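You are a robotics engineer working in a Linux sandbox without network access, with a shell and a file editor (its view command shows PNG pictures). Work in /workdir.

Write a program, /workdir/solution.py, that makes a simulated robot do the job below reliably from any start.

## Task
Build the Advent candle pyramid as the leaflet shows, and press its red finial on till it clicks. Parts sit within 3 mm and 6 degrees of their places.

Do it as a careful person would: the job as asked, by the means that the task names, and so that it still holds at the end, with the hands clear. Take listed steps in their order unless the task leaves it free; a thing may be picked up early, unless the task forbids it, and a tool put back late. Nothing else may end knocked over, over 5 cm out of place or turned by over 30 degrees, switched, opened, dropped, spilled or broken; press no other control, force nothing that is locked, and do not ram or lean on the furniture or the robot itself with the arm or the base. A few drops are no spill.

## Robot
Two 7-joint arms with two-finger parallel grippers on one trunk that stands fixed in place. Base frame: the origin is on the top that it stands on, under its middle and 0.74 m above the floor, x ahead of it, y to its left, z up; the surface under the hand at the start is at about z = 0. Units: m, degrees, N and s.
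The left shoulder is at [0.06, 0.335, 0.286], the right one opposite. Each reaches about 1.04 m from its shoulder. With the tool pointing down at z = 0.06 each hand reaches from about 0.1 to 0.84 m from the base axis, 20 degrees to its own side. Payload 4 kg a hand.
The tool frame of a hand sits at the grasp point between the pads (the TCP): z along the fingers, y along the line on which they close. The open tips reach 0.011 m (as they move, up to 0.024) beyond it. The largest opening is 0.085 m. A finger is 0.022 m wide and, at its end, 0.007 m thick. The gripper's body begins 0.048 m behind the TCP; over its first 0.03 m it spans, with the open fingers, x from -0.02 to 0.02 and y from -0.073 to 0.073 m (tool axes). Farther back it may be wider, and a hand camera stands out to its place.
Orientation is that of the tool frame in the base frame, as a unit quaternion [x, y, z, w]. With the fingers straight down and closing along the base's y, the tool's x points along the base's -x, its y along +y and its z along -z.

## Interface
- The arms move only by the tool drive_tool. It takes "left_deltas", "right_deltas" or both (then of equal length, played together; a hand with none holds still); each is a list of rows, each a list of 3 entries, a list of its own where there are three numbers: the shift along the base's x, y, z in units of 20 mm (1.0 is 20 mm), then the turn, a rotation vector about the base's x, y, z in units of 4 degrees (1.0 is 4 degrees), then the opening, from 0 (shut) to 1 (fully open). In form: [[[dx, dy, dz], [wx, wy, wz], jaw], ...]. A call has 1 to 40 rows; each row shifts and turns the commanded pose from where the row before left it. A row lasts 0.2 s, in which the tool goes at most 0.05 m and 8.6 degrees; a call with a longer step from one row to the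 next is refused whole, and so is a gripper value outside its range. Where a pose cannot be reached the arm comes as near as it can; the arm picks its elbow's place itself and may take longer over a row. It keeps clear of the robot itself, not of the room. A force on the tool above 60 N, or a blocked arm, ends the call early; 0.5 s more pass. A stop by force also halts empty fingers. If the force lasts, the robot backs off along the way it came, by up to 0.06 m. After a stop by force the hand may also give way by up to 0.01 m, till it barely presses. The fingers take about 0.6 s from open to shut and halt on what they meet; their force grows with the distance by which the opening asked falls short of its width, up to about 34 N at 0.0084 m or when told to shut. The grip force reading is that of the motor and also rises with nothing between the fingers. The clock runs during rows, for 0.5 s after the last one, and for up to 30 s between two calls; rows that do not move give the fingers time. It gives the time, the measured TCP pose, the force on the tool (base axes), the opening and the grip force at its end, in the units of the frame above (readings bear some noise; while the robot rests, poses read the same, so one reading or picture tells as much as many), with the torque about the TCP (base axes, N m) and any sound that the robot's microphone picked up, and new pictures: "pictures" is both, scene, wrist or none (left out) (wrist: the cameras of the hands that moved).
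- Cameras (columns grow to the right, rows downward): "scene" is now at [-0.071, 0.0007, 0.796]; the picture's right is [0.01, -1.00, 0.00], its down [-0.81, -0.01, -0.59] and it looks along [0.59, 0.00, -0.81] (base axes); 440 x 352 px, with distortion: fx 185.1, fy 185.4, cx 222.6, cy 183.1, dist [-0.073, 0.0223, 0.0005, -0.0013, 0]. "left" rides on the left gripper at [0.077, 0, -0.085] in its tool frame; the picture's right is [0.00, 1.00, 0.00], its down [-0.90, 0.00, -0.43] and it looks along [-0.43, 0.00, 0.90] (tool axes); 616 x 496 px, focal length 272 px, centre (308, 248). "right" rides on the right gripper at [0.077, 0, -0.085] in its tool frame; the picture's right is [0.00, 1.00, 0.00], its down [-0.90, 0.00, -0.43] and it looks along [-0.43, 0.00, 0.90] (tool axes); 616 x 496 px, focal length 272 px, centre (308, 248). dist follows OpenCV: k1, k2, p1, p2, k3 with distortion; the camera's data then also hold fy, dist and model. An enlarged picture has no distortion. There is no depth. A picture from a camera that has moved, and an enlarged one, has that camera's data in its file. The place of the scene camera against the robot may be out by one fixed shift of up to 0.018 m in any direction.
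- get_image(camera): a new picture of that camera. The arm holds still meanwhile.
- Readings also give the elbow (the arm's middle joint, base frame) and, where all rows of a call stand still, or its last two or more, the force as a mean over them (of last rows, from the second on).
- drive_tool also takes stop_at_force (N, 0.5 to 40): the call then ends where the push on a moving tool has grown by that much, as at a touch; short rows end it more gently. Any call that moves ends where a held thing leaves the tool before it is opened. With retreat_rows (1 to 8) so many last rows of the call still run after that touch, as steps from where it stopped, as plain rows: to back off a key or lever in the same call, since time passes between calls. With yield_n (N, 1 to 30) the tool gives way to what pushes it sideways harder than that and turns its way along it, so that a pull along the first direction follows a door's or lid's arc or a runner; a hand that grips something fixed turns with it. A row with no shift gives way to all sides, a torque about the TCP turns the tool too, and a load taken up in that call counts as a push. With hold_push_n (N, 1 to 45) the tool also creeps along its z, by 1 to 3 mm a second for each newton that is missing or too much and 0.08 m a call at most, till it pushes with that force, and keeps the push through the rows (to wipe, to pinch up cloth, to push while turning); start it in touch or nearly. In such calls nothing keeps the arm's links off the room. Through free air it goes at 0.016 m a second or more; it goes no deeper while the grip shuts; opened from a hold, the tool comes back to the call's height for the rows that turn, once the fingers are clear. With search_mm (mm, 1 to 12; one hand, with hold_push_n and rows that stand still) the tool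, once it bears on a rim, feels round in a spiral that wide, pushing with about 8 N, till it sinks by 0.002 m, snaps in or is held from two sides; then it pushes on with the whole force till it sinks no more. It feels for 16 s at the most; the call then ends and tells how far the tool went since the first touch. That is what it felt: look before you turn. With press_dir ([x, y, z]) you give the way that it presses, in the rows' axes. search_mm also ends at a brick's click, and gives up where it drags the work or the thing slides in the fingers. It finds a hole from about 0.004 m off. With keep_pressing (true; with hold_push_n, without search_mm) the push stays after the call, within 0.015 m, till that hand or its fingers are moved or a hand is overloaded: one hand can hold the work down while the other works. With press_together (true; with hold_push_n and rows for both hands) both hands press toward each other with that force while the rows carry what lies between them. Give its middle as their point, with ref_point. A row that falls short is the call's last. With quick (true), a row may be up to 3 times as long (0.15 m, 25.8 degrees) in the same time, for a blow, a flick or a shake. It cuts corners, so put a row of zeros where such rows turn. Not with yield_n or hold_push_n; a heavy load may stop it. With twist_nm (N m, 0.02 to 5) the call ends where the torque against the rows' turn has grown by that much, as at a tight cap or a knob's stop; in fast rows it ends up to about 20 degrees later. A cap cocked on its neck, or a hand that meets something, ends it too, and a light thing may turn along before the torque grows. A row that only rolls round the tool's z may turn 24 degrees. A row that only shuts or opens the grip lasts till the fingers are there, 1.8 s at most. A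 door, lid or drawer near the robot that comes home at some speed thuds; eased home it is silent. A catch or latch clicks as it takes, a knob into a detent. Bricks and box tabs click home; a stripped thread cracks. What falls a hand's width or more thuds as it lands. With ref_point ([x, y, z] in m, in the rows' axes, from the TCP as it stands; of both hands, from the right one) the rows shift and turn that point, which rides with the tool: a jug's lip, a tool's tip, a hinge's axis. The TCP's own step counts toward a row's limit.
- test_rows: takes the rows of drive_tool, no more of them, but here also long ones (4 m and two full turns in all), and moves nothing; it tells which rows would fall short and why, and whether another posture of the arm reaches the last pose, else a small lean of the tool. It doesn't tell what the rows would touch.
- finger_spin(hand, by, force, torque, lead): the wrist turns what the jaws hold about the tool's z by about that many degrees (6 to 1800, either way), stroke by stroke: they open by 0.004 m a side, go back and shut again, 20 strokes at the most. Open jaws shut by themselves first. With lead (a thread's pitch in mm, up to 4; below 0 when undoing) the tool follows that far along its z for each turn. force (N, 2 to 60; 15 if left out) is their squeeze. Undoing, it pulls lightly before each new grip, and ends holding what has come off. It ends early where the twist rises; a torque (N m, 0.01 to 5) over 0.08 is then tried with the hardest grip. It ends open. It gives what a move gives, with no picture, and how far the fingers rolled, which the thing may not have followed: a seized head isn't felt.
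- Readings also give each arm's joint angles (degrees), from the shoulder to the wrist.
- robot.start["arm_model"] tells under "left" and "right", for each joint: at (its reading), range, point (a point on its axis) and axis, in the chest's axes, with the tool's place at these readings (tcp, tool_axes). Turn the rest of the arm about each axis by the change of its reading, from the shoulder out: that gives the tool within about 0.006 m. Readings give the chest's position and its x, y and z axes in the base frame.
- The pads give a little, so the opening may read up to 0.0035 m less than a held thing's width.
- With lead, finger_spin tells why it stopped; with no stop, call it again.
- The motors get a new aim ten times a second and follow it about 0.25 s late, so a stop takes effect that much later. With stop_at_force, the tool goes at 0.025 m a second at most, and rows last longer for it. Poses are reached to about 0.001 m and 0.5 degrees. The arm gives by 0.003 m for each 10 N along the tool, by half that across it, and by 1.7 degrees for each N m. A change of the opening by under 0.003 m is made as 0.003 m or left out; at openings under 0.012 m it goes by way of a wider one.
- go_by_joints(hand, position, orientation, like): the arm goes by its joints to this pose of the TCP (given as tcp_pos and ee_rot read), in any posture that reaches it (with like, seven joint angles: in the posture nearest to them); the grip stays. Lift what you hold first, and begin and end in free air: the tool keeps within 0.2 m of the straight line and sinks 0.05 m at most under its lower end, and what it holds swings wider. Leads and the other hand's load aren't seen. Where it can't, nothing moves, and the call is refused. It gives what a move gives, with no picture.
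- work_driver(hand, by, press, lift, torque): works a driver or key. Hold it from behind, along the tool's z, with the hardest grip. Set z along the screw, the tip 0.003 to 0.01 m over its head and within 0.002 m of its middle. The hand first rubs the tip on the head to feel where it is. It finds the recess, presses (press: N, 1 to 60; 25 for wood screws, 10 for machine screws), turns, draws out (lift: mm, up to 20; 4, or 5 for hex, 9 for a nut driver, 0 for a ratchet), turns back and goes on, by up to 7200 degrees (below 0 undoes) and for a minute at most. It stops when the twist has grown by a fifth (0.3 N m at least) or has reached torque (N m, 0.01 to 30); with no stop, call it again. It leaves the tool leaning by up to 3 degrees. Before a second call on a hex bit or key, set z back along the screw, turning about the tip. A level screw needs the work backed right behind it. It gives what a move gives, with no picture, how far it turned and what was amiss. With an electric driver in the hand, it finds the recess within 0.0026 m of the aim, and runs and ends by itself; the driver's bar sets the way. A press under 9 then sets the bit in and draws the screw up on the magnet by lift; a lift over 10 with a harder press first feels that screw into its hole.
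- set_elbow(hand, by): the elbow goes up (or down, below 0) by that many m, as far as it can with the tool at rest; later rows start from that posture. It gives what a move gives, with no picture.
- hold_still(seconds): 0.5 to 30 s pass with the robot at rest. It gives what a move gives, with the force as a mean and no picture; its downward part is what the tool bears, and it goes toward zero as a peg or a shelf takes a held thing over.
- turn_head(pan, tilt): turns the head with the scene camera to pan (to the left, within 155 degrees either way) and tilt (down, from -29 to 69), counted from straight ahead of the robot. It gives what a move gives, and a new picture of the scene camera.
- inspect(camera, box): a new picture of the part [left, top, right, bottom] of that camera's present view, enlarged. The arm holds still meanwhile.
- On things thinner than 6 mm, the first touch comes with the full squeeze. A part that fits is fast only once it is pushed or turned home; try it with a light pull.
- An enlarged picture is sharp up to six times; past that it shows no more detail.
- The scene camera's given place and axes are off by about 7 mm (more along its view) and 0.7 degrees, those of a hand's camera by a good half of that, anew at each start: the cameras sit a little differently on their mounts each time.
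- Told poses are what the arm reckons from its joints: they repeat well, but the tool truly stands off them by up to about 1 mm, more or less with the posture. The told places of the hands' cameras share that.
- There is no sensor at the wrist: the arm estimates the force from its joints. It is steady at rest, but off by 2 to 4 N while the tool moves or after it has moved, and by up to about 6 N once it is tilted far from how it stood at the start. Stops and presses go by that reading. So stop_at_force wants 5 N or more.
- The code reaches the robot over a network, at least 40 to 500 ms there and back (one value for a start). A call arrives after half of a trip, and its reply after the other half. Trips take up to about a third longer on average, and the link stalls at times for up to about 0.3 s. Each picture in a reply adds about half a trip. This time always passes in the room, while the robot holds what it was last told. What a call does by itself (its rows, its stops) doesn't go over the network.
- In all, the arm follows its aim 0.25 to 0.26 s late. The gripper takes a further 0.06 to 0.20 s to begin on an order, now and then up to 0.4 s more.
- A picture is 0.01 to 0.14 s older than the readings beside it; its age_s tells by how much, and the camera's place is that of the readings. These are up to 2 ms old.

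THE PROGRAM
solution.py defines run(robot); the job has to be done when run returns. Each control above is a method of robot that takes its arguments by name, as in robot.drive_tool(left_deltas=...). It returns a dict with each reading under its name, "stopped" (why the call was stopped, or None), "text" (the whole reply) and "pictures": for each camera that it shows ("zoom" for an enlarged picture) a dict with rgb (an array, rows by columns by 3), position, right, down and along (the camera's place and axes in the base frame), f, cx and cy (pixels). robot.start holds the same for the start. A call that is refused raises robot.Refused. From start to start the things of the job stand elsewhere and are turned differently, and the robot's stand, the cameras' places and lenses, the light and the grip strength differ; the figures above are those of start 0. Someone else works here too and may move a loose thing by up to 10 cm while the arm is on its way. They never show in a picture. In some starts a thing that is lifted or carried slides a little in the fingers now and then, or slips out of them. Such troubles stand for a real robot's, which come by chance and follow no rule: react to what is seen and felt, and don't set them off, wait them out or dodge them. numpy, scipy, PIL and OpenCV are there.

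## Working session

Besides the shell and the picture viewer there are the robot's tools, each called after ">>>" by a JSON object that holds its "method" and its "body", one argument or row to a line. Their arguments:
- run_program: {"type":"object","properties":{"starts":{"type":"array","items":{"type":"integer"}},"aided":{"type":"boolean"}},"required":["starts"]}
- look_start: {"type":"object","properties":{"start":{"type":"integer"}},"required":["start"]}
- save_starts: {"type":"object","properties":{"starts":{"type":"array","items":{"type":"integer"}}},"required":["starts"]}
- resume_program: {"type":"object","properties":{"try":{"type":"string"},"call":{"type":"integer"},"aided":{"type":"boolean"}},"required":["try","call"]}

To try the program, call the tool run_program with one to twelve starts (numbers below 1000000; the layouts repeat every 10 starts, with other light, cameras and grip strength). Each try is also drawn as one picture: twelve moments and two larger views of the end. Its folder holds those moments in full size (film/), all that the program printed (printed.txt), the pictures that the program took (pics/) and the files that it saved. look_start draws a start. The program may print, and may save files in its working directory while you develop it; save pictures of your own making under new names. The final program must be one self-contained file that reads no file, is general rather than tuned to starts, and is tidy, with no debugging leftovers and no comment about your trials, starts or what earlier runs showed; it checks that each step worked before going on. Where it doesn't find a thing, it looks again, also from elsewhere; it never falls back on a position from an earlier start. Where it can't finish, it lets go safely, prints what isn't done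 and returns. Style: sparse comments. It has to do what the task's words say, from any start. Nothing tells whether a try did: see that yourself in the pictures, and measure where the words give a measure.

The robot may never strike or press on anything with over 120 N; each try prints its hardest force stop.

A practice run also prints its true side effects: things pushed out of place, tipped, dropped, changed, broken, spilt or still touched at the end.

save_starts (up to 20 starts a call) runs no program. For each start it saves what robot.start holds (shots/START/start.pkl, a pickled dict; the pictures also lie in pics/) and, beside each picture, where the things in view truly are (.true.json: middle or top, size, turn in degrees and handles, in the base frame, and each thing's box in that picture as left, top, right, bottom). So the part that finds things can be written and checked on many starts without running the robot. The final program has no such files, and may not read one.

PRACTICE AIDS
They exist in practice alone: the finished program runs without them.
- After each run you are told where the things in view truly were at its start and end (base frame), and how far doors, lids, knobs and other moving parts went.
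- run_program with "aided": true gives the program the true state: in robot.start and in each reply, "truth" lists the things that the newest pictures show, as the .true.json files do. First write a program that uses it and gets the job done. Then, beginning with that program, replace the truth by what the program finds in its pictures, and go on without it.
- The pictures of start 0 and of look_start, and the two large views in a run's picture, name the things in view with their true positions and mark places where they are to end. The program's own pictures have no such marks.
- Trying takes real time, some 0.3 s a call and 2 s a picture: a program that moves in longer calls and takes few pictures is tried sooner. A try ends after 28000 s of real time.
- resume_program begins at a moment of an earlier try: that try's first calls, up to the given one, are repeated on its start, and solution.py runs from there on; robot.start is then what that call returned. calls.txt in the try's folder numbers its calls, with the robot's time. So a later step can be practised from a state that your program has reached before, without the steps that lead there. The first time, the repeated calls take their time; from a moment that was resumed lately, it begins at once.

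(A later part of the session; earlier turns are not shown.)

```bash
cd /workdir && cat dev/core.py dev/shapes.py
```

```text
from dataclasses import dataclass
from itertools import product

import cv2
import numpy as np
from scipy.ndimage import maximum_filter1d
from scipy.optimize import least_squares
from scipy.spatial.transform import Rotation

# All lengths are in millimetres, all angles in degrees.
DOWN = np.diag([-1.0, 1.0, -1.0])


class Trouble(Exception):
    pass


# ---------------------------------------------------------------- geometry

def turn(x=0.0, y=0.0, z=0.0):
    return Rotation.from_rotvec([x, y, z], degrees=True).as_matrix()


def rotvec(R):
    return Rotation.from_matrix(R).as_rotvec(degrees=True)


def frame(p=(0, 0, 0), R=None):
    T = np.eye(4)
    T[:3, 3] = p
    if R is not None:
        T[:3, :3] = R
    return T


def upright(x, y, z, yaw=0.0):
    return frame((x, y, z), turn(z=yaw))


def screw(x):
    return frame(x[:3], turn(*x[3:6]))


def about(point, R):
    return frame(point, R) @ frame(np.negative(point))


def apply(T, X):
    return np.asarray(X, float) @ T[:3, :3].T + T[:3, 3]


def inv(T):
    return frame(-T[:3, :3].T @ T[:3, 3], T[:3, :3].T)


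def yaw_of(T):
    return np.degrees(np.arctan2(T[1, 0] - T[0, 1], T[0, 0] + T[1, 1]))


def tilt_of(T):
    return np.degrees(np.arccos(np.clip(T[2, 2], -1, 1)))


def wrap(a, period=360.0):
    return (a + period / 2) % period - period / 2


def polar(r, a):
    return r * np.array([np.cos(np.radians(a)), np.sin(np.radians(a))])


def bearing(v):
    return np.degrees(np.arctan2(v[1], v[0]))


def dist(a, b):
    return float(np.linalg.norm(np.subtract(a, b)))


def between(a, b, step):
    return np.linspace(a, b, int(dist(a, b) / step) + 2)


def circle(r, count, z, start=0.0):
    return [(*polar(r, start + 360 * k / count), z) for k in range(count)]


# ---------------------------------------------------------------- pictures

LENS = frame((77, 0, -85), turn(y=-25.5) @ turn(z=90))


class View:
    def __init__(self, picture, tcp, mount):
        u, _, v = np.linalg.svd(np.stack([picture[k] for k in ("right", "down", "along")], 1))
        self.told = frame(tcp, u @ v @ LENS[:3, :3].T) @ LENS
        self.T = self.told @ mount
        self.f = picture["f"]
        self.centre = np.array([picture["cx"], picture["cy"]]) - 0.5
        self.rgb = np.asarray(picture["rgb"], np.float32)
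        self.size = np.array(self.rgb.shape[1::-1])
        self.lab = cv2.GaussianBlur(cv2.cvtColor(self.rgb / 255, cv2.COLOR_RGB2Lab), (0, 0), 0.8)
        self.fields = {}

    @property
    def eye(self):
        return self.T[:3, 3]

    def project(self, X):
        d = (X - self.eye) @ self.T[:3, :3]
        return self.centre + self.f * d[..., :2] / np.maximum(d[..., 2:], 1.0)

    def scale(self, X):
        """Pixels per millimetre at X."""
        return self.f / np.maximum((X - self.eye) @ self.T[:3, 2], 1.0)

    def on_level(self, uv, z):
        ray = np.append((np.asarray(uv) - self.centre) / self.f, 1) @ self.T[:3, :3].T
        return self.eye + ray * (z - self.eye[2]) / ray[2]

    def shows(self, uv, margin=2):
        return np.all((uv >= margin) & (uv < self.size - 1 - margin), -1)

    @staticmethod
    def sample(image, uv):
        flat = uv.reshape(-1, uv.shape[-2], 2).astype(np.float32)
        out = np.concatenate([cv2.remap(image, flat[i:i + 30000], None, cv2.INTER_LINEAR,
                                        borderMode=cv2.BORDER_REPLICATE)
                              for i in range(0, len(flat), 30000)])
        return out.reshape(uv.shape[:-1] + image.shape[2:])

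    def field(self, blur):
        """Edge direction as a doubled angle, of a length that saturates with the contrast."""
        blur = max(0.5, round(blur * 2) / 2)
        if blur not in self.fields:
            lab = cv2.GaussianBlur(self.lab, (0, 0), blur * 0.6)
            gx = cv2.Sobel(lab, cv2.CV_32F, 1, 0, scale=0.125)
            gy = cv2.Sobel(lab, cv2.CV_32F, 0, 1, scale=0.125)
            J = np.dstack([(gx * gx - gy * gy).sum(2), 2 * (gx * gy).sum(2), (gx * gx + gy * gy).sum(2)])
            J = cv2.GaussianBlur(J, (0, 0), blur * 0.6)
            field = J[..., :2] / (J[..., 2:] + (2.5 / (1 + 0.4 * blur)) ** 2)
            field[[0, -1]] = field[:, [0, -1]] = 0
            self.fields[blur] = np.ascontiguousarray(field)
        return self.fields[blur]


class Shape:
    """A turned solid, given by its (radius, height) profile, with further rings and lines on it."""

    def __init__(self, profile=(), rings=(), lines=(), gap=1.0):
        self.profile = np.array(profile, float).reshape(-1, 2)
        self.rings, self.lines, self.gap = rings, lines, gap
        if len(self.profile):
            self.low = self.profile[:, 1].min() - 1
            cells = np.round((self.profile - [0, self.low]) * 10).astype(np.int32)
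            self.solid = np.zeros(cells.max(0)[::-1] + 10, np.uint8)
            cv2.fillPoly(self.solid, [cells], 1)
        self.cloud = np.array([p for a, b in zip(self.profile, self.profile[1:]) for r, z in between(a, b, 6)
                               for p in circle(r, int(r) + 1, z)]
                              + [p for a, b in lines for p in between(a, b, 6)])

    def hides(self, X, eye):
        if not len(self.profile):
            return np.zeros(len(X), bool)
        ray = eye - X
        ray /= np.linalg.norm(ray, axis=1, keepdims=True)
        P = X[:, None] + ray[:, None] * np.geomspace(0.7, 120, 60)[:, None]
        r = np.minimum(np.hypot(P[..., 0], P[..., 1]) * 10 + 2, self.solid.shape[1] - 1)
        z = np.clip((P[..., 2] - self.low) * 10 + 1, 0, self.solid.shape[0] - 1)
        return self.solid[z.astype(int), r.astype(int)].any(1)

    def edges(self, eye, coarse=1.0):
        """Points and directions of the edges that an eye at this place sees."""
        gap = self.gap * coarse
        points, tangents = [], []

        def ring(x, y, z, r):
            a = np.linspace(0, 2 * np.pi, int(np.clip(2 * np.pi * r / gap, 10, 90)), endpoint=False)
            out = np.stack([np.cos(a), np.sin(a), 0 * a], 1)
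            return [x, y, z] + r * out, np.stack([-np.sin(a), np.cos(a), 0 * a], 1), out

        def line(a, b):
            length = dist(a, b)
            n = int(length / gap)
            if n:
                points.append(a + np.outer((np.arange(n) + 0.5) / n, b - a))
                tangents.append(np.tile((b - a) / length, (n, 1)))

        run = np.diff(self.profile, axis=0)
        normals = run[:, ::-1] * [1, -1] / np.linalg.norm(run, axis=1, keepdims=True)
        reach, toward = np.hypot(*eye[:2]) + 1e-6, np.arctan2(eye[1], eye[0])
        for i, (nr, nz) in enumerate(normals):
            (r, z), (r2, z2) = self.profile[i:i + 2]
            if i and r > 0.5:
                X, D, out = ring(0, 0, z, r)
                faces = [((n[0] * out + [0, 0, n[1]]) * (eye - X)).sum(1) > 0 for n in normals[i - 1:i + 1]]
                keep = faces[0] != faces[1]
                if normals[i - 1] @ normals[i] < 0.3:
                    keep |= faces[0]
                points.append(X[keep])
                tangents.append(D[keep])
            if nr > 0.1:
                c = (nr * r - nz * (eye[2] - z)) / (nr * reach)
                if abs(c) < 1:
                    for a in toward + np.arccos(c) * np.array([1, -1]):
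                        line(np.array([r * np.cos(a), r * np.sin(a), z]),
                             np.array([r2 * np.cos(a), r2 * np.sin(a), z2]))
        for spec in self.rings:
            X, D, _ = ring(*spec)
            points.append(X)
            tangents.append(D)
        for a, b in self.lines:
            line(np.array(a, float), np.array(b, float))
        X, D = np.concatenate(points), np.concatenate(tangents)
        seen = ~self.hides(X, eye)
        return X[seen], D[seen]


class Group:
    """Several shapes, each at its pose."""

    def __init__(self, members):
        self.members = members

    def edges(self, eye, coarse=1.0):
        points, tangents = [], []
        for i, (shape, T) in enumerate(self.members):
            X, D = shape.edges(apply(inv(T), eye), coarse)
            X, D = apply(T, X), D @ T[:3, :3].T
            for other, U in self.members[:i] + self.members[i + 1:]:
                seen = ~other.hides(apply(inv(U), X), apply(inv(U), eye))
                X, D = X[seen], D[seen]
            points.append(X)
            tangents.append(D)
        return np.concatenate(points), np.concatenate(tangents)


def outline(view, shape, T, coarse=1.0, hidden=None):
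    """The shape's edges in the picture: points in the room, their pixels and the normals there."""
    X, D = shape.edges(apply(inv(T), view.eye), coarse)
    X, D = apply(T, X), D @ T[:3, :3].T
    if hidden is not None:
        seen = ~hidden(X, view)
        X, D = X[seen], D[seen]
    uv = view.project(X)
    along = view.project(X + 0.1 * D) - uv
    along /= np.linalg.norm(along, axis=1, keepdims=True) + 1e-9
    return X, uv, along[:, ::-1] * [1, -1]


def match(view, shape, T, shifts, blur, hidden=None):
    """How well the picture's edges run along the shape's, for each shift of it."""
    X, _, n = outline(view, shape, T, max(1.0, blur), hidden)
    if len(X) < 8:
        return np.zeros(len(shifts))
    field = view.field(blur * view.scale(T[:3, 3]))
    doubled = np.stack([n[:, 0] ** 2 - n[:, 1] ** 2, 2 * n[:, 0] * n[:, 1]], 1)
    return (view.sample(field, view.project(X + shifts[:, None])) * doubled).sum(2).mean(1)


def grid(radius, step):
    s = np.arange(-(radius // step), radius // step + 1) * step
    g = np.stack(np.meshgrid(s, s, [0.0]), -1).reshape(-1, 3)
    return g[np.linalg.norm(g, axis=1) <= radius + 1e-6]


def spun(T, yaws):
    return [T @ upright(0, 0, 0, yaw) for yaw in yaws]


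def search(views, shape, poses, shifts, blur, hidden=None):
    best = poses[0], -1.0
    for T in poses:
        score = np.mean([match(v, shape, T, shifts, blur, hidden) for v in views], 0)
        if score.max() > best[1]:
            best = frame(shifts[score.argmax()]) @ T, float(score.max())
    return best


def find_edges(view, X, uv, n, reach):
    """For each point, how far along its normal the picture has an edge (pixels), and how surely."""
    scale = view.scale(X)
    span = np.maximum(reach * scale, 2.0)
    s = np.linspace(-1, 1, 25) * span[:, None]
    side = n[:, ::-1] * [1, -1] * np.maximum(0.3 * scale, 1.0)[:, None]
    P = uv[:, None] + s[..., None] * n[:, None]
    half = np.maximum(span / 12, 1.0)[:, None, None] * n[:, None]
    step = sum(view.sample(view.lab, P + half + k * side[:, None])
               - view.sample(view.lab, P - half + k * side[:, None]) for k in (-1, 0, 1)) / 3
    g = np.linalg.norm(step, axis=2)
    peak = np.zeros_like(g)
    peak[:, 1:-1] = g[:, 1:-1] * ((g[:, 1:-1] >= g[:, :-2]) & (g[:, 1:-1] >= g[:, 2:]))
    k = np.clip((np.sqrt(peak) * np.exp(-np.linspace(-1, 1, 25) ** 2)).argmax(1), 1, 23)
    i = np.arange(len(k))
    a, b, c = g[i, k - 1], g[i, k], g[i, k + 1]
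    offset = s[i, k] + np.clip((a - c) / (2 * (a - 2 * b + c) - 1e-6), -0.5, 0.5) * span / 12
    sure = peak[i, k] ** 2 / (peak[i, k] ** 2 + 9.0)
    return offset, sure * view.shows(uv)


def fit(views, shape, T, slack, reaches=(2.0, 1.2, 0.8, 0.6), hidden=None):
    """Fits the shape's pose to the edges. Slack says how far each of its six coordinates may stray.
    Returns the pose and the share of the outline that lies on edges."""
    slack, prior, share = np.asarray(slack, float), T, 0.0
    for reach in reaches:
        rows, errors, weights, widths = [], [], [], []
        for view in views:
            X, uv, n = outline(view, shape, T, hidden=hidden)
            seen = view.shows(uv)
            X, uv, n = X[seen], uv[seen], n[seen]
            if len(X) < 8:
                continue
            offset, sure = find_edges(view, X, uv, n, reach)
            scale = view.scale(X)
            moves = [np.tile(e, (len(X), 1)) for e in np.eye(3)]
            moves += [np.radians(np.cross(e, X - T[:3, 3])) for e in np.eye(3)]
            rows.append(np.stack([((view.project(X + 0.01 * m) - uv) * n).sum(1) * 100 / scale for m in moves], 1))
            errors.append(offset / scale)
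            weights.append(sure)
            widths.append(np.maximum(reach / 4, 0.4 / scale))
        if not rows:
            return T, 0.0
        J, e, sure, width = map(np.concatenate, (rows, errors, weights, widths))
        strayed = np.append(T[:3, 3] - prior[:3, 3], rotvec(T[:3, :3] @ prior[:3, :3].T))
        stiff, x = 1 / np.maximum(slack, 1e-4) ** 2, np.zeros(6)
        for _ in range(6):
            w = sure / (1 + ((e - J @ x) / width) ** 2) ** 2 / 0.3 ** 2
            x = np.linalg.solve(J.T @ (J * w[:, None]) + np.diag(stiff), J.T @ (w * e) - stiff * strayed)
        T = frame(T[:3, 3] + x[:3], turn(*x[3:]) @ T[:3, :3])
        share = float(np.mean(sure * (np.abs(e - J @ x) < 1.7 * width)))
    return T, share


# ---------------------------------------------------------------- the kit

def spokes(corners, count):
    return [(turn(z=360 * k / count) @ a, turn(z=360 * k / count) @ b)
            for k in range(count) for a, b in zip(corners, corners[1:])]


def axis(*heights):
    return [(0, 0, z) for z in heights]


def rectangle(x, y):
    return Shape(lines=spokes([(-x, y, 0), (x, y, 0), (x, -y, 0)], 2), gap=3)


def hole(r):
    return Shape(rings=[(0, 0, 0, r)], gap=0.5)


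# Ranges of hue and of chroma.
RED, BROWN, BRASS = ((10, 52), (22, 150)), ((20, 70), (9, 60)), ((50, 105), (20, 150))
PALE, DARK = ((58, 110), (15, 70)), ((-180, 180), (0, 24))


@dataclass(eq=False)
class Kind:
    """A kind of part. Its origin is where it bears on its seat."""
    name: str
    count: int
    shape: Shape
    paint: tuple
    spots: list            # points at which it shows that paint
    tip: float             # where the fingertips go
    width: float           # the opening when it is held there
    gates: tuple           # heights above its seat at which it begins to engage
    stock: float = 16.0    # its height while it waits on its tray
    period: float = 0.0    # its symmetry, if it is not round
    aside: tuple = (0, 0)  # where the hand must have the seat to see it past the part
    lies: tuple = ()       # the tilts at which it can come to rest on a flat top
    holds: tuple = ()      # heights at which it can be taken from the side, leaving its top free

    @property
    def radius(self):
        return np.hypot(*self.shape.cloud[:, :2].T).max()

    @property
    def height(self):
        return self.shape.cloud[:, 2].max()

    def girth(self, z):
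        """The width that a finger meets from the side at this height."""
        X = self.shape.cloud[np.abs(self.shape.cloud[:, 2] - z) <= 11]
        return 2 * np.hypot(*X[:, :2].T).max()


HOLDER = Kind("holder", 4, Shape(
    [(0, -11), (2.9, -11), (3.9, -9), (3.9, 0), (6, 0), (14.6, 2), (14.6, 3.4), (9, 2.5), (9, 17), (9.9, 18.6),
     (8.3, 18.6), (7.6, 17), (7.6, 4), (0, 4)], gap=0.7),
    BRASS, circle(12, 6, 3) + circle(9, 4, 18), tip=5, width=20.5, gates=(11,),
    lies=(48, 106.5, 180), holds=(-13,))
TURNTABLE = Kind("turntable", 1, Shape(
    [(0, -11), (3.1, -11), (3.1, 0), (12, 0), (12, 2), (46.8, 2), (46.8, 11), (9, 11), (9, 31), (3.3, 31),
     (3.3, 18), (0, 18)], rings=[(*p, 3.5) for p in circle(32, 3, 11)]),
    PALE, circle(41, 8, 11), tip=14, width=18, gates=(11,), period=120, aside=(65, 0), lies=(16.5, 155))
SINGER = Kind("singer", 3, Shape(
    [(0, -6.5), (2, -6.5), (3, -4.5), (3, 0), (10.4, 0), (10.4, 2), (9.4, 22.5), (7.5, 25.7), (9, 25.7), (9, 27.5),
     (4, 29.5), (6.8, 32), (6.8, 39.8), (8.6, 39.8), (8.6, 41), (5.4, 41), (5.8, 47), (5, 48), (0, 48)], gap=0.7),
    DARK, axis(2, 6, 10, 45), tip=23.5, width=18, gates=(6.5,), period=360, lies=(92.7,), holds=(8,))
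CANDLE = Kind("candle", 4, Shape(
    [(0, 0), (5.8, 0), (7, 3), (7, 62), (3, 68), (0.5, 68), (0.5, 75), (0, 75)], gap=0.8),
    RED, axis(16, 26, 36, 46, 56), tip=35, width=14, gates=(15,), stock=4, lies=(90,), holds=(18, 8))
PILLAR = Kind("pillar", 4, Shape(
    [(0, -11), (3, -11), (4, -9), (4, 0), (8, 0), (8, 11), (5.2, 15), (7, 20), (5.7, 25), (7.4, 61), (5.6, 94),
     (7.1, 98), (5.2, 103.5), (7.8, 108), (7.8, 120), (3.9, 120), (3.9, 129), (2.8, 131), (0, 131)]),
    PALE, axis(6, 30, 55, 80, 100, 115), tip=94, width=15.6, gates=(11,), lies=(90,), holds=(61, 10))
SHAFT = Kind("shaft", 1, Shape(
    [(0, -12), (2, -12), (3, -10), (3, 0), (6.4, 0), (6.4, 4), (4.5, 10), (4.5, 50), (6.8, 55), (6.8, 77.5),
     (4, 84), (3.5, 84), (3.5, 111.7), (2, 111.7), (2, 145.5), (0.8, 148.5), (0, 148.5)]),
    PALE, axis(3, 20, 40, 60, 72), tip=86, width=7.1, gates=(12,), lies=(90,), holds=(66, 35))
CROSS = Kind("cross", 1, Shape(
    rings=[(0, 0, 10, 4.6)] + [(*p, 4.8) for p in circle(68, 4, 10)],
    lines=spokes([(19, -8.1, 10), (73.4, -10.7, 10), (78.6, -4.8, 10), (78.6, 4.8, 10), (73.4, 10.7, 10),
                  (19, 8.1, 10)], 4), gap=1.5),
    BROWN, circle(30, 4, 10) + circle(52, 4, 10), tip=1, width=44, gates=(59.5, 22.7, 11), stock=26, period=90,
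    aside=(70, 0))
FAN = Kind("fan", 1, Shape(
    [(0, 0), (12.7, 0), (12.7, 9.7), (8.8, 12.7), (8.8, 26), (7.3, 27.5), (0, 27.5)],
    lines=spokes([(14, -2.9, 8.4), (77.5, -13.2, 3.5), (83, 0, 9.8), (77.5, 13.2, 16.1), (14, 2.9, 11.2)], 10),
    gap=1.5),
    PALE, circle(60, 10, 10), tip=15, width=17.9, gates=(37,), period=36, aside=(70, 85))
FINIAL = Kind("finial", 1, Shape(
    [(0, 0), (6, 0), (8.3, 3.5), (8.3, 12.7), (2.9, 18.7), (0.8, 28.7), (0, 28.7)], gap=0.6),
    RED, axis(4, 7, 11, 15), tip=2, width=16.8, gates=(9.3,), lies=(90,), holds=(-4,))
KINDS = [FAN, CROSS, TURNTABLE, PILLAR, SHAFT, CANDLE, SINGER, HOLDER, FINIAL]

BASE_TOP, TRAY_TOP, TRAY_SIZES = 20.0, 16.0, ((154, 134.5), (149.5, 109.5))
BASE_HOLES = [(0, 0, 0, 3.5)] + [(*p, 4.3) for p in circle(68, 4, 0) + circle(80, 4, 0, 45)]
BASE, BASE_RIM = Shape(rings=BASE_HOLES, gap=0.8), Shape(rings=[(0, 0, 0, 99.5)], gap=2)

# What is seen of the seats that are not plain holes, each with its origin at the seat.
CUP = Shape(HOLDER.shape.profile[4:] - [0, 4], gap=0.6)
HUB = Shape([(0, -20), (9, -20), (9, 0), (3.3, 0), (3.3, -13), (0, -13)], gap=0.6)
POSTS = Group([(PILLAR.shape, frame(p)) for p in circle(68, 4, -120)] + [(SHAFT.shape, frame((0, 0, -89)))])
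SPINDLE = Shape([(0, -12), (3.5, -12), (3.5, 0), (2, 0), (2, 33.8), (0.8, 36.8), (0, 36.8)], gap=0.5)
CAP = Shape([(0, -14), (8.8, -14), (8.8, -1.5), (7.3, 0), (2, 0), (2, 6.3), (0.8, 9.3), (0, 9.3)], gap=0.5)


@dataclass(eq=False)
class Part:
    kind: Kind
    T: np.ndarray
    home: np.ndarray = None
    state: str = "stocked"  # or lost, fallen, seated

    def at(self, z):
        return apply(self.T, (0, 0, z))

    @property
    def middle(self):
        return self.at(self.kind.height / 2)

    @property
    def cloud(self):
        return apply(self.T, self.kind.shape.cloud)


@dataclass(eq=False)
class Seat:
    """A place in the pyramid, given relative to the part in another seat or else to the base."""
    kind: Kind
    on: "Seat"
    offset: np.ndarray
    mark: Shape
    part: Part = None


def leaflet():
    """The seats, in the order of the leaflet's steps."""
    def at(r, a, z=0.0):
        return upright(*polar(r, a), z, a)

    holders = [Seat(HOLDER, None, at(80, a), hole(4.3)) for a in (45, 135, -45, -135)]
    turntable = Seat(TURNTABLE, None, at(0, 0), hole(3.5))
    singers = [Seat(SINGER, None, at(32, a, 11), hole(3.5)) for a in (0, 120, 240)]
    candles = [Seat(CANDLE, holder, at(0, 0, 4), CUP) for holder in holders[::-1]]
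    pillars = [Seat(PILLAR, None, at(68, a), hole(4.3)) for a in (90, 0, 180, -90)]
    shaft = Seat(SHAFT, turntable, at(0, 0, 31), HUB)
    cross = Seat(CROSS, None, at(0, 0, 120), POSTS)
    fan = Seat(FAN, None, at(0, 90, 142.7), SPINDLE)
    finial = Seat(FINIAL, fan, at(0, 0, 27.5), CAP)
    return [*holders, turntable, *singers, *candles, *pillars, shaft, cross, fan, finial]


def painted(views, kind, T, shifts):
    """For each shift, whether a part there would have its colour."""
    X = apply(T, kind.spots) + shifts[:, None]
    pixels = [v.project(X) for v in views]
    _, a, b = np.median(np.concatenate([v.sample(v.lab, uv) for v, uv in zip(views, pixels)], 1), 1).T
    (h0, h1), (c0, c1) = kind.paint
    hue, chroma = np.degrees(np.arctan2(b, a)), np.hypot(a, b)
    shown = np.all([v.shows(uv).mean(1) > 0.5 for v, uv in zip(views, pixels)], 0)
    return shown & (h0 <= hue) & (hue <= h1) & (c0 <= chroma) & (chroma <= c1)


def standing(kind, z):
    return spun(upright(0, 0, z), np.arange(0, kind.period, 4) if kind in (CROSS, FAN) else [0])


def lying(kind, z):
    poses = []
    for tilt in kind.lies:
        T = frame(R=turn(y=tilt)) @ frame((0, 0, -kind.height / 2))
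        T[2, 3] += z - apply(T, kind.shape.cloud)[:, 2].min()
        yaws = range(0, 360, 360 if tilt == 180 else 5 if kind.height > 60 else 12)
        poses += [upright(0, 0, 0, yaw) @ T for yaw in yaws]
    return poses


def sweep(views, kind, poses, centre, half, step):
    """Scores these poses of a kind of part all over an area. Returns the best, the likeliest first."""
    s = np.arange(-12, 12) * float(step)
    tile = np.stack(np.meshgrid(s, s, [0.0]), -1).reshape(-1, 3)
    found = []
    counts = np.round(np.divide(half, 24 * step))
    for x, y in product(*(c + 24 * step * np.arange(-n, n + 1) for c, n in zip(centre, counts))):
        for T in poses:
            T = frame((x, y, 0)) @ T
            shifts = tile[painted(views, kind, T, tile)]
            if len(shifts):
                T, score = search(views, kind.shape, [T], shifts, step)
                found.append((score, Part(kind, T, T)))
    return sorted(found, key=lambda f: -f[0])


def facing(view, T):
    """A singer's pose with its x toward the red mouth, or None if the face is turned away."""
    angles = bearing(apply(inv(T), view.eye)) + np.arange(-70, 71)
    X = np.array([[(*polar(6.8, a), z) for a in angles] for z in np.arange(31, 35, 0.3)])
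    _, a, b = view.sample(view.lab, view.project(apply(T, X))).T
    red = np.maximum(a - 0.5 * np.abs(b) - 4, 0).sum(1)
    if red.max() < 12:
        return None
    red *= np.abs(angles - angles[red.argmax()]) < 12
    return T @ upright(0, 0, 0, np.average(angles, weights=red))
```

```bash
cd /workdir && cat dev/hand.py dev/hooks.py dev/drop.py dev/plan.py
```

```text
# ---------------------------------------------------------------- hands

def reach(gap):
    """How far the fingertips stand out beyond the TCP."""
    return np.interp(gap, (16, 35, 60, 85), (24.3, 23, 19, 11))


def hand_boxes(gap):
    """The hand as boxes (low corner, high corner) in the tool frame."""
    g, t = gap / 2, reach(gap)
    fingers = np.array([[(-11, g, t - 40), (11, g + 14, t)], [(-20, g, t - 75), (20, g + 38, t - 39)]])
    body = [[(-20, -73, -95), (20, 73, -48)], [(-58, -40, -300), (40, 40, -78)],
            [(40, -21, -135), (100, 21, -82)], [(40, -35, -300), (85, 35, -125)]]
    return np.concatenate([fingers, np.sort(fingers * [1, -1, 1], 1), body])


def clearance(boxes, T, cloud):
    X = apply(inv(T), cloud)
    X = X[np.all((X > boxes.min((0, 1)) - 30) & (X < boxes.max((0, 1)) + 30), 1), None]
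    return np.linalg.norm(np.maximum(np.maximum(boxes[:, 0] - X, X - boxes[:, 1]), 0), axis=2).min(initial=30)


def corners(boxes, T):
    return apply(T, [corner for box in boxes for corner in product(*box.T)])


def lowest(boxes, T):
    return corners(boxes, T)[:, 2].min()


def tool(p, yaw, lean=(0, 0)):
    return frame(p, turn(*lean) @ turn(z=yaw) @ DOWN)


def raised(T, by):
    return frame((0, 0, by)) @ T


def backed(T, by):
    return T @ frame((0, 0, -by))


def lean_of(T):
    return 180 - tilt_of(T)


class Hand:
    def __init__(self, robot, name):
        self.robot, self.name = robot, name
        self.side = 1 if name == "left" else -1
        self.jaw, self.mount, self.middle = 1.0, np.eye(4), 0.0
        self.part, self.grip, self.clicked = None, None, False
        self.read(robot.start)
        self.aim, self.doubt, self.first = self.T.copy(), 1.0, (self.T, self.joints)
        self.size = np.array(robot.start["pictures"][name]["rgb"].shape[1::-1])
        self.lens = [robot.start["pictures"][name][key] for key in ("f", "cx", "cy")]

    def read(self, reply):
        get = lambda key: np.array(reply[f"{self.name}_{key}"])
        self.T = frame(1000 * get("tcp_pos"), Rotation.from_quat(get("ee_rot")).as_matrix())
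        self.force, self.gap, self.joints = get("contact_force"), 1000 * float(get("finger_gap")), get("joint angles")
        self.clicked |= any(sound in str(reply.get("heard")) for sound in ("snap", "click"))

    @property
    def p(self):
        return self.T[:3, 3].copy()

    def yaw(self, T):
        """The wrist's turn at a pose, counted so that it never passes the wrist's stop."""
        return 140 * self.side + wrap(yaw_of(T[:3, :3] @ DOWN) - 140 * self.side)

    def can_turn_to(self, T):
        return 10 <= self.side * self.yaw(T) <= 300

    def way_to(self, goal):
        ends = []
        for T in (self.aim, goal):
            lean = rotvec(T[:3, :3] @ (turn(z=self.yaw(T)) @ DOWN).T)
            ends.append(np.array([*T[:3, 3], self.yaw(T), *lean[:2]]))
        span = ends[1] - ends[0]
        steps = int(max(np.linalg.norm(span[:2]) / 25, np.linalg.norm(span[3:]) / 15)) + 1
        return [tool(x[:3], x[3], x[4:]) for x in np.linspace(*ends, steps + 1)]

    def rows(self, poses, step=np.inf, spin_step=np.inf):
        rows = []
        for a, b in zip([self.aim, *poses], poses):
            shift, spin = b[:3, 3] - a[:3, 3], rotvec(b[:3, :3] @ a[:3, :3].T)
            n = int(max(np.linalg.norm(shift) / step, np.linalg.norm(spin) / spin_step)) + 1
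            if max(np.abs(shift).max(), np.abs(spin).max()) > 1e-3:
                rows += [[(shift / n / 20).tolist(), (spin / n / 4).tolist(), self.jaw]] * n
        return rows

    def can_reach(self, goal):
        way = self.way_to(raised(goal, max(0, 250 - goal[2, 3])))
        reply = self.robot.test_rows(**{self.name + "_deltas": self.rows(way + [goal])[-40:]})
        print('  test lean %.0f yaw %.0f' % (lean_of(goal), self.yaw(goal)), reply["text"][:200])
        return "short" not in reply["text"]

    def unwind(self):
        """Takes the arm back to the posture in which it began, high above the table."""
        T, joints = self.first
        self.go(raised(self.aim, 400 - self.p[2]))
        self.read(self.robot.go_by_joints(hand=self.name, position=[0.45, 0.3 * self.side, 0.4], like=joints.tolist(),
                                          orientation=Rotation.from_matrix(T[:3, :3]).as_quat().tolist()))
        self.aim, self.doubt = self.T.copy(), 1.0

    def drive(self, rows, touching=False, **options):
        """Plays rows, and keeps track of the pose that the arm would hold if nothing pushed it."""
        stopped = None
        while rows and not stopped:
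            batch, rows, aims = rows[:40], rows[40:], [self.aim]
            reply = self.robot.drive_tool(**{self.name + "_deltas": batch}, **options)
            self.read(reply)
            stopped, parts = reply["stopped"], 10 if reply["stopped"] else 1
            for shift, spin, _ in batch:
                shift, spin = np.multiply(shift, 20 / parts), turn(*np.multiply(spin, 4 / parts))
                for _ in range(parts):
                    aims.append(frame(aims[-1][:3, 3] + shift, spin @ aims[-1][:3, :3]))
            self.aim = min(aims, key=lambda T: dist(T[:3, 3], self.p)) if stopped else aims[-1]
            if stopped and "row's line" not in reply["text"]:
                self.aim, self.doubt = self.T.copy(), 1.0
            elif not touching:
                self.doubt += 0.01 + (0.003 * 20 * sum(np.linalg.norm(row[0]) for row in batch)) ** 2
                gain = self.doubt / (self.doubt + 0.06)
                self.doubt *= 1 - gain
                astray = np.linalg.norm(rotvec(self.T[:3, :3] @ self.aim[:3, :3].T)) > 1.5
                self.aim = frame(self.aim[:3, 3] + gain * (self.p - self.aim[:3, 3]),
                                 (self.T if astray else self.aim)[:3, :3])
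        if self.part and (self.gap < 3.5 or "left the tool" in str(stopped)):
            part, self.part = self.part, None
            part.T, part.state = self.T @ self.grip, "lost"
            raise Trouble(f"the {part.kind.name} slipped out of the fingers")
        return stopped

    def go(self, *poses, step=40.0, rest=0, **options):
        return self.drive(self.rows(poses, step, 8) + [[[0, 0, 0], [0, 0, 0], self.jaw]] * rest, **options)

    def feel(self, by, step=2.0):
        """A slow move that ends where the tool meets something."""
        return self.go(frame(by) @ self.aim, step=step, touching=True, stop_at_force=10)

    def bring(self, point, spot, **options):
        """Shifts the tool so that a point that rides with it comes to a spot."""
        self.go(frame(spot - self.T[:3, :3] @ point, self.aim[:3, :3]), step=15, **options)

    def settle(self, point, spot):
        """The same, but exactly. The arm skips very small steps, so each approach is from the side."""
        for _ in range(3):
            self.bring(point, spot + 2.4)
            self.bring(point, spot)
            if dist(apply(self.T, point)[:2], spot[:2]) < 0.45:
                break

    def open_to(self, gap):
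        self.jaw = float(np.clip(gap / 85, 0, 1))
        self.go(rest=3, touching=True)

    def take(self, part, z):
        """Notes that the pads have closed on a part at this height, and so have centred it."""
        grip = inv(self.T) @ part.T
        along, point = grip[:3, 2], apply(grip, (0, 0, z))
        swing = turn(*np.degrees(np.cross(along, along * [1, 0, 1])))
        self.grip = frame((0, self.middle - point[1], 0)) @ about(point, swing) @ grip
        self.part, self.clicked = part, False

    def boxes(self):
        boxes = hand_boxes(max(self.gap, 85 * self.jaw))
        if self.part:
            X = apply(self.grip, self.part.kind.shape.cloud)
            boxes = np.concatenate([boxes, [[X.min(0), X.max(0)]]])
        return boxes

    def hidden(self, X, view):
        """Which points the fingers hide from the hand's camera."""
        to_tool = LENS @ self.mount @ inv(view.T)
        eye = apply(to_tool, view.eye)
        t = (hand_boxes(self.gap + 1)[:5, :, None] - eye) / (apply(to_tool, X) - eye + 1e-9)
        return (t.min(1).max(2) < np.minimum(t.max(1).min(2), 1)).any(0)

    def look(self, at=None, width=None):
        """A picture, enlarged so as to show about this width round a point."""
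        if at is not None:
            (f, *centre), d = self.lens, apply(inv(self.T @ LENS @ self.mount), at)
            half = np.clip(width * f / d[2] / self.size[1], 1 / 6, 1) * self.size / 2
            mid = np.clip(centre + f * d[:2] / d[2], half, self.size - half)
            if half[0] < 0.45 * self.size[0]:
                box = [int(round(x)) for x in (*(mid - half), *(mid + half))]
                return View(self.robot.inspect(camera=self.name, box=box)["pictures"]["zoom"], self.p, self.mount)
        return View(self.robot.get_image(camera=self.name)["pictures"][self.name], self.p, self.mount)

    def look_at(self, part, margin=10):
        top = np.abs((part.T[:3, :3].T @ self.T[:3, 2])[2])
        return self.look(part.middle, 2 * part.kind.radius + (1 - 0.5 * top) * part.kind.height + 2 * margin)


import pickle, builtins, time as _time
np.set_printoptions(precision=2, suppress=True, linewidth=200)
_n = [0]
DROP = []
def print(*a):
    with open('log.txt', 'a') as f:
        builtins.print(*a, file=f)
    if str(a[0]).startswith(('Not done', 'Done')): builtins.print(*a)
def keep(view, name, **extra):
    name = '%03d_%s' % (_n[0], name)
    ok, png = cv2.imencode('.png', view.rgb.astype('u1'))
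    pickle.dump(dict(png=png, T=view.T, told=view.told, f=view.f, centre=view.centre, **extra), open(name + '.pkl', 'wb'))
class spy:
    def __init__(self, robot): self.robot = robot; self.start = robot.start; self.Refused = robot.Refused; pickle.dump((0, 'start', {}, {k: v for k, v in robot.start.items() if k not in ('pictures', 'truth')}), open('calls.pk', 'wb'))
    def __getattr__(self, name):
        def call(**kw):
            r = DROP[0](self.robot, name, kw) if DROP else None
            r = r or getattr(self.robot, name)(**kw)
            _n[0] += 1
            if name not in ('inspect', 'get_image'):
                with open('calls.pk', 'ab') as f:
                    pickle.dump((_n[0], name, kw, {k: v for k, v in r.items() if k not in ('pictures', 'truth')}), f)
            odd = [l for l in r['text'].split('\n') if not l.startswith(('time', 'left_', 'right_', 'chest', 'head', 'left joints', 'right joints')) and l.strip()]
            if name not in ('inspect', 'get_image') and (r.get('stopped') or odd):
                print('   [%d %s] %s' % (_n[0], name, ' / '.join(l[:170] for l in odd)))
            return r
        return call
import os, re, traceback
class NoGrip(Exception): pass
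def attach(job):
    m = re.search(r'start(\d+)', os.getcwd())
    seed = int(m[1]) if m else int(abs(job.hands[0].p.sum()) * 1000)
    rng = np.random.default_rng(seed + SALT)
    plan, upto = PLAN(seed, rng)
    print('plan', os.getcwd(), sorted(plan), upto)
    job.all_seats = job.seats
    current, done = [None], set()
    fill = job.fill
    def filled(seat):
        current[0] = job.all_seats.index(seat)
        if current[0] >= upto or (seat.on and not seat.on.part): return
        return fill(seat)
    job.fill = filled
    persist = job.persist
    def persisted(step, *args):
        try: return persist(step, *args)
        except (Trouble, NoGrip):
            print('GAVE UP', current[0])
            if current[0] is None or current[0] > 15: raise Trouble('gave up')
            for hand in job.hands:
                try: job.stand_clear(hand)
                except Trouble as t: print('Trouble', t)
            job.parts = [p for p in job.parts if p.state in ("stocked", "seated")]
            job.all_seats = job.all_seats
            if not plan - done: raise Trouble('gave up')
    job.persist = persisted
    def drop(robot, name, kw):
        hand = job.active
        rows = kw.get(hand.name + '_deltas') if name == 'drive_tool' else None
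        if not rows or not hand.part or current[0] not in plan - done: return
        run = np.cumsum([np.hypot(*r[0][:2]) * 20 for r in rows])
        if run[-1] < 60: return
        done.add(current[0])
        k = int(np.searchsorted(run, run[-1] * WHERE(rng)))
        wide = min(1, (hand.gap + 8) / 85)
        rows = rows[:k] + [[s, w, wide] for s, w, _ in rows[k:k + 2]] + [[[0, 0, 0], [0, 0, 0], wide]] * 2 + [[[0, 0, 0], [0, 0, 0], 0]] * 3
        r = dict(robot.drive_tool(**{hand.name + '_deltas': rows[-40:]}))
        r['stopped'] = r['text'] = 'the held thing left the tool'
        print('DROP', hand.part.kind.name, 'row', k, np.array(r[hand.name + '_tcp_pos']) * 1000)
        return r
    DROP.append(drop)
SALT = 0
PLAN = lambda seed, rng: ({int(rng.integers(0, 4)), int(rng.integers(5, 8)), int(rng.integers(8, 12)), int(rng.integers(12, 16))}, 16)
WHERE = lambda rng: rng.uniform(0, 1) ** 1.7
```

```bash
cd /workdir && sed -n 1,300p dev/job.py
```

```text
# ---------------------------------------------------------------- the job

@dataclass(eq=False)
class Grip:
    """A pose of the tool, the height on the part at which it grips, and the part's width there."""
    T: np.ndarray
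    z: float
    width: float
    play: float = 13.0


def clear_height(boxes, T, cloud):
    T = raised(T, max(0, BASE_TOP + 15 - lowest(boxes, T)))
    while clearance(boxes, T, cloud) < 14:
        T = raised(T, 8)
    return T[2, 3]


def over(hand, T, parts):
    """The pose, raised till the hand and its load are higher than all these parts."""
    top = max((p.cloud[:, 2].max() for p in parts), default=0) + 10
    return raised(T, max(0, top - lowest(hand.boxes(), T)))


def top_grips(part, tip=None, slants=(0,)):
    kind = part.kind
    tip = kind.tip if tip is None else tip
    spins = range(45, 360, 90) if kind is CROSS else range(0, 360, 15)
    grip = frame((0, 0, tip + reach(kind.width)), DOWN)
    return [Grip(T @ about((0, 0, tip + 6), turn(y=a)) @ grip, tip, kind.width)
            for T in spun(part.T, spins) for a in slants]


def side_grips(part):
    grips = []
    for z, depth, yaw in product(part.kind.holds, (7, 4.5, 2), (0, 180)):
        width = part.kind.girth(z)
        grips.append(Grip(tool(part.at(z) + [0, 0, reach(width) - depth], bearing(part.T[:3, 2]) + yaw), z, width))
    return grips


class Job:
    def __init__(self, robot):
        self.troubles = (Trouble, robot.Refused)
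        self.hands = [Hand(robot, "left"), Hand(robot, "right")]
        self.active, self.base, self.parts = self.hands[0], upright(480, 0, BASE_TOP), []
        self.seats, self.trays = leaflet(), {}

    # ------------------------------------------------------------ moving about

    def cloud(self, without=None):
        gone = [without] + [hand.part for hand in self.hands]
        clouds = [p.cloud for p in self.parts if p.state != "lost" and p not in gone]
        return np.concatenate([np.zeros((0, 3))] + clouds)

    def headroom(self, X):
        """How high the lowest of these points is above the table, the trays and the base."""
        ground = BASE_TOP * (np.hypot(*apply(inv(self.base), X)[:, :2].T) < 101)
        for T, size in self.trays.values():
            ground = np.maximum(ground, TRAY_TOP * np.all(np.abs(apply(inv(T), X)[:, :2]) < np.add(size, 1), 1))
        return (X[:, 2] - ground).min()

    def travel(self, hand, goal):
        """Rises till the way is clear, crosses over while turning, and comes down."""
        if lean_of(goal) < 10 and hand.joints[5] < 0:
            hand.unwind()
        boxes, cloud = hand.boxes(), self.cloud()
        for _ in range(2):
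            way = hand.way_to(goal)
            z = maximum_filter1d([clear_height(boxes, T, cloud) for T in way], 3)
            z = np.minimum(np.maximum.accumulate(z), np.maximum.accumulate(z[::-1])[::-1])
            if hand.go(*[raised(T, h - T[2, 3]) for T, h in zip(way, z)], goal):
                break
            if dist(hand.p, goal[:3, 3]) < 4:
                return
        raise Trouble(f"the {hand.name} hand did not get to {goal[:3, 3].round()}")

    def park(self, hand):
        rest = tool((450, 400 * hand.side, 300), 120 * hand.side)
        if dist(hand.p, rest[:3, 3]) > 10:
            self.travel(hand, rest)

    def other(self, hand):
        return self.hands[hand is self.hands[0]]

    def use(self, hand):
        self.park(self.other(hand))
        self.active = hand
        return hand

    def hand_for(self, spot):
        return self.use(self.hands[int(spot[1] < 0)])

    def choose(self, hand, grips, part):
        """Of these grips, one that the arm reaches and that leaves the most room round the hand."""
        cloud = self.cloud(part)

        def cost(grip):
            boxes = hand_boxes(grip.width + grip.play)
            room = clearance(boxes, grip.T, cloud[cloud[:, 2] > lowest(boxes, grip.T)])
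            return abs(hand.yaw(grip.T) - 180 * hand.side) / 40 + lean_of(grip.T) / 10 - min(room, 14) - grip.play

        for grip in sorted((g for g in grips if hand.can_turn_to(g.T)), key=cost):
            if lean_of(grip.T) < 10 or hand.can_reach(grip.T):
                return grip
        raise Trouble(f"the {hand.name} arm has no posture for the {part.kind.name}")

    # ------------------------------------------------------------ finding things

    def find_base(self, hand):
        seated = [p for p in self.parts if p.state == "seated"]
        whole = Group([(BASE_RIM, np.eye(4)), (BASE, np.eye(4))]
                      + [(p.kind.shape, inv(self.base) @ p.T) for p in seated])
        hand.jaw = 1.0
        for x, y, yaw in ((500, 0, 180), (480, 100, 110), (480, -100, 250)):
            self.travel(hand, tool((x, y * hand.side, 320), yaw * hand.side))
            views = [hand.look()]
            T, _ = search(views, whole, spun(self.base, range(-45, 45, 6)), grid(220, 4), 4)
            T, score = search(views, whole, spun(T, range(-45, 45, 2)), grid(8, 1.5), 1.5, hand.hidden)
            print('base', hand.name, T[:3, 3], 'yaw %.1f score %.2f' % (yaw_of(T), score)); keep(views[0], 'base', pose=T)
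            if score > 0.3:
                T, _ = fit(views, whole, T, (3, 3, 0, 0, 0, 2), hidden=hand.hidden)
                for p in seated:
                    p.T = T @ inv(self.base) @ p.T
                self.base = T
                return
        raise Trouble("the base is not to be seen")

    def calibrate(self, hand):
        """Finds how the camera truly sits on the hand, from the base's holes seen from several sides."""
        self.find_base(self.use(hand))
        seen = []

        def misfit(x):
            T, mount, out = upright(x[6], x[7], BASE_TOP, x[8]), screw(x), []
            for view, spot, uv in seen:
                view.T, X = view.told @ mount, apply(T, spot)
                out.append((view.project(X) - uv) / view.scale(X))
            return np.append(out, x[:6] * [0.03, 0.03, 0.03, 0.3, 0.3, 0.3])

        for yaw, rise, back, aside in ((225, 150, 0, 0), (260, 100, 50, 0), (180, 190, 0, 60), (180, 90, 50, 0),
                                       (135, 170, 30, -60), (90, 110, 50, 0), (45, 190, 0, 0)):
            yaw *= hand.side
            self.travel(hand, tool(self.base[:3, 3] + [*(polar(back, yaw) + polar(aside, yaw + 90)), rise], yaw))
            view = hand.look(self.base[:3, 3], 190)
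            T, _ = search([view], BASE, spun(self.base, (-2, 0, 2)), grid(20, 1.5), 1.5, hand.hidden)
            T, _ = fit([view], BASE, T, (9, 9, 9, 2, 2, 5), hidden=hand.hidden)
            for *spot, r in BASE_HOLES:
                U, share = fit([view], hole(r), T @ frame(spot), (1, 1, 0, 0, 0, 0), (1.0, 0.8), hand.hidden)
                uv = view.project(U[:3, 3])
                if share > 0.65 and view.shows(uv, 15):
                    seen.append((view, spot, uv))
            best = least_squares(misfit, [0] * 6 + [*self.base[:2, 3], yaw_of(self.base)], loss="soft_l1", f_scale=0.2)
            hand.mount, self.base = screw(best.x), upright(*best.x[6:8], BASE_TOP, best.x[8])
        print('cal', hand.name, len(seen), best.x.round(2), best.fun.std().round(3))
        if len(seen) < 15 or best.fun.std() > 0.7:
            hand.mount = np.eye(4)
            raise Trouble(f"the {hand.name} camera's views of the base do not agree")

    def survey(self, hand, shift):
        views, s = [], hand.side
        hand.jaw = 1.0
        for x, y, yaw in ((490, 400, 180), (500, 200, 20)):
            self.travel(hand, tool((x - abs(shift), s * (y + shift), 300), s * yaw))
            views.append(hand.look())
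        poses = spun(upright(470, 315 * s, TRAY_TOP), range(-20, 21, 2))
        (T, score), size = max(((search(views, rectangle(*size), poses, grid(130, 4), 4), size) for size in TRAY_SIZES),
                               key=lambda found: found[0][1])
        self.trays[s] = fit(views, rectangle(*size), T, (4, 4, 0, 0, 0, 2), (5, 3, 2), hand.hidden)[0], size
        print('tray', self.trays[s][0][:3, 3], 'yaw %.1f score %.2f' % (yaw_of(self.trays[s][0]), score), size)
        return [sighting for kind in KINDS for sighting in
                sweep(views, kind, standing(kind, kind.stock), (485, 325 * s), (190, 200), 4 if kind.radius > 40 else 2)]

    def take_stock(self):
        """Finds the parts that wait on the trays."""
        kept = [p for p in self.parts if p.state != "stocked"]
        for shift in (0, -40, 40):
            sightings = [s for hand in (self.active, self.other(self.active))
                         for s in self.survey(self.use(hand), shift)]
            self.parts = list(kept)
            for score, part in sorted(sightings, key=lambda s: -s[0]):
                kind = part.kind
                free = all(dist(part.T[:2, 3], p.T[:2, 3]) > max(kind.radius, p.kind.radius) + 5 for p in self.parts)
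                if score > 0.4 and free and sum(p.kind is kind for p in self.parts) < kind.count:
                    self.parts.append(part)
            print('found', len(self.parts), ' '.join('%s %.2f' % (p.kind.name[:3], s) for s, p in sorted(sightings, key=lambda s: -s[0]) if p in self.parts))
            if len(self.parts) == len(self.seats):
                break

    def measure(self, hand, part, radius=7):
        """Looks at a standing part from where the hand is, and corrects its pose."""
        kind, view = part.kind, hand.look_at(part, radius + 4)
        yaws = {TURNTABLE: range(-60, 60, 3), CROSS: range(-6, 7), FAN: range(-18, 18)}.get(kind, [0])
        T, score = search([view], kind.shape, spun(part.T, yaws), grid(radius, 1), 1, hand.hidden)
        T, share = fit([view], kind.shape, T, (3, 3, 0.1, 0.1, 0.1, 3 if len(yaws) > 1 else 0), hidden=hand.hidden)
        print(' measure', kind.name, T[:3, 3], 'moved', T[:3, 3] - part.T[:3, 3], 'yaw %.1f score %.2f share %.2f' % (yaw_of(T), score, share)); keep(view, kind.name + '_measure', pose=T, tool=hand.T, gap=hand.gap)
        if score < 0.3:
            raise Trouble(f"the {kind.name} is not where it was")
        part.T = upright(*T[:2, 3], part.T[2, 3], yaw_of(T))
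        return view

    def find_mark(self, hand, seat, T, mark):
        kind, view = seat.kind, hand.look(T[:3, 3], 190 if mark is POSTS else 50)
        yaws = range(-3, 4) if mark is POSTS else [0]
        U, score = search([view], mark, spun(T, yaws), grid(6, 0.7), 0.7, hand.hidden)
        U, share = fit([view], mark, U, (3, 3, 0.1, 0, 0, 3 if mark is POSTS else 0), hidden=hand.hidden)
        print(' seat yaw %.0f' % hand.yaw(hand.T), U[:3, 3], 'moved', U[:3, 3] - T[:3, 3], 'score %.2f share %.2f' % (score, share)); keep(view, kind.name + '_seat', pose=U, tool=hand.T, gap=hand.gap, grip=hand.grip, mark=[k for k, v in globals().items() if v is mark])
        if score < 0.35:
            raise Trouble(f"the seat of the {kind.name} is not where it was")
        return U

    def check_grip(self, hand):
        """Looks at the held part and corrects its pose in the fingers."""
        kind, grip = hand.part.kind, hand.grip
        view = hand.look_at(Part(kind, hand.T @ grip), 10)
        view.T = LENS @ hand.mount
        if kind.radius > 40:
            poses, slack = spun(grip, range(-14, 15, 2)), (0.02, 1, 3, 0.1, 1, 3)
        else:
            poses, slack = [about((0, 0, 24), turn(x=a)) @ grip for a in (0, -1.5, 1.5, -3, 3)], (0.02, 1, 3, 1.5, 1, 0)
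        G, score = search([view], kind.shape, poses, np.outer((0, -1, 1), (0, 1, 0)), 1, hand.hidden)
        G, share = fit([view], kind.shape, G, slack, hidden=hand.hidden)
        roll, _, spin = rotvec(G[:3, :3] @ grip[:3, :3].T)
        hand.grip = frame((grip[0, 3], G[1, 3], grip[2, 3]), turn(roll, 0, spin) @ grip[:3, :3])
        if score > 0.4:
            hand.middle = apply(G, (0, 0, kind.tip))[1]
        _, still = search([view], kind.shape, [hand.grip], np.outer((0, -1, 1), (0, 0, 1)), 1, hand.hidden)
        swung = [about((0, 0, 15), turn(y=a)) @ hand.grip for a in range(-16, 17, 2)]
        S, slid = search([view], kind.shape, swung, np.outer(np.arange(-3, 15), (0, 0, 1)), 1, hand.hidden)
        S, share2 = fit([view], kind.shape, S, (0.5, 0.5, 3, 0.1, 3, 0), hidden=hand.hidden)
        print(' grip', grip[:3, 3], 'moved', G[:3, 3] - grip[:3, 3], rotvec(G[:3, :3] @ grip[:3, :3].T), 'score %.2f share %.2f gap %.1f' % (score, share, hand.gap), '| slid', S[:3, 3] - grip[:3, 3], rotvec(S[:3, :3] @ grip[:3, :3].T), '%.2f vs %.2f share %.2f' % (slid, still, share2)); keep(view, kind.name + '_grip', pose=G, slid=S, before=grip, gap=hand.gap)
        if slid > still + 0.2:
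            print('SLID')
            hand.grip = S

    # ------------------------------------------------------------ fallen parts

    def examine(self, hand, part, poses):
        """Finds how a part lies, from several sides. Returns how sure that is."""
        shape, views = part.kind.shape, []
        for T in poses:
            self.travel(hand, T)
            views.append(hand.look_at(part, 25))
        ends = [part.T, part.T @ about((0, 0, part.kind.height / 2), turn(x=180))]
        found = []
        for T in ends[:1 + (60 < tilt_of(part.T) < 120 and part not in [h.part for h in self.hands])]:
            for blur, spread in ((3, 12), (2, 6), (1, 2)):
                steps = np.arange(-2, 3)
                swung = [T @ about((0, 0, part.kind.height / 2), turn(*a))
                         for a in product(spread * steps, spread * steps, [0])]
                shifts = blur * np.array(list(product(range(-4, 5), repeat=3)), float)
                T, score = search(views, shape, swung, shifts, blur)
                if part.kind.radius > 40:
                    T, score = search(views, shape, spun(T, np.arange(0, part.kind.period, blur)), grid(blur, blur), blur)
            T, share = fit(views, shape, T, (2, 2, 2, 3, 3, 3))
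            found.append((score * share, T, score, share))
        sureness, part.T, _, _ = max(found, key=lambda f: f[0])
        print(' examine', part.kind.name, part.middle, 'tilt %.1f' % tilt_of(part.T), 'axis', part.T[:3, 2], 'low %.1f' % part.cloud[:, 2].min(), np.array([f[2:] for f in found]).ravel())
        for k, v in enumerate(views): keep(v, part.kind.name + '_examine%d' % k, pose=part.T)
        return sureness

    def seek(self, part, seat):
        """Looks for a part that has fallen, first where it was last, then all over the table."""
        kind, part.state = part.kind, "lost"
        tried = [p.middle for p in self.parts if p.kind is kind and p is not part]
        levels = {0, 18} | {z for z in [self.goal(seat)[2, 3]] if z > 22}
        poses = [T for z in levels for T in standing(kind, z) + lying(kind, z)]
        for centre in (np.clip(part.middle[:2], (380, -450), (560, 450)), (480, 0), (480, 330), (480, -330)):
            hand, views = self.hand_for(centre), []
            hand.jaw = 1.0
            for yaw in (135, 225):
                self.travel(hand, tool((*centre, 280), yaw * hand.side))
                views.append(hand.look())
                keep(views[-1], kind.name + '_seek')
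            t0 = _time.process_time()
            sightings = sweep(views, kind, poses, centre, (150, 150), 3)
            print(' seek', centre, '%.0fs' % (_time.process_time() - t0))
            for _ in range(4):
                found = next((p for score, p in sightings if score > 0.25
                              and all(dist(p.middle[:2], spot[:2]) > 20 for spot in tried)), None)
                if not found:
                    break
                tried.append(found.middle)
                print(' candidate', found.middle, [round(s, 2) for s, p in sightings if p is found])
                spot = (*np.clip(found.middle[:2], (340, -600), (640, 600)), found.middle[2] + 110)
                near = [p for p in self.parts if p is not part and dist(p.middle[:2], spot[:2]) < 100]
                if self.examine(hand, found, [over(hand, tool(spot, a * hand.side), near) for a in (260, 160, 60)]) > 0.2:
                    part.T, part.state = found.T, "fallen"
                    return
        raise Trouble(f"the fallen {kind.name} is not to be seen")

    def clear_grips(self, part):
        """The grips on a fallen part with which the hand meets nothing."""
        kind, cloud, clear = part.kind, self.cloud(part), []
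        if tilt_of(part.T) > 65:
            grips = side_grips(part)
        elif kind.radius > 40 or tilt_of(part.T) < 20:
            grips = top_grips(part) + top_grips(part, kind.tip + 3)
```

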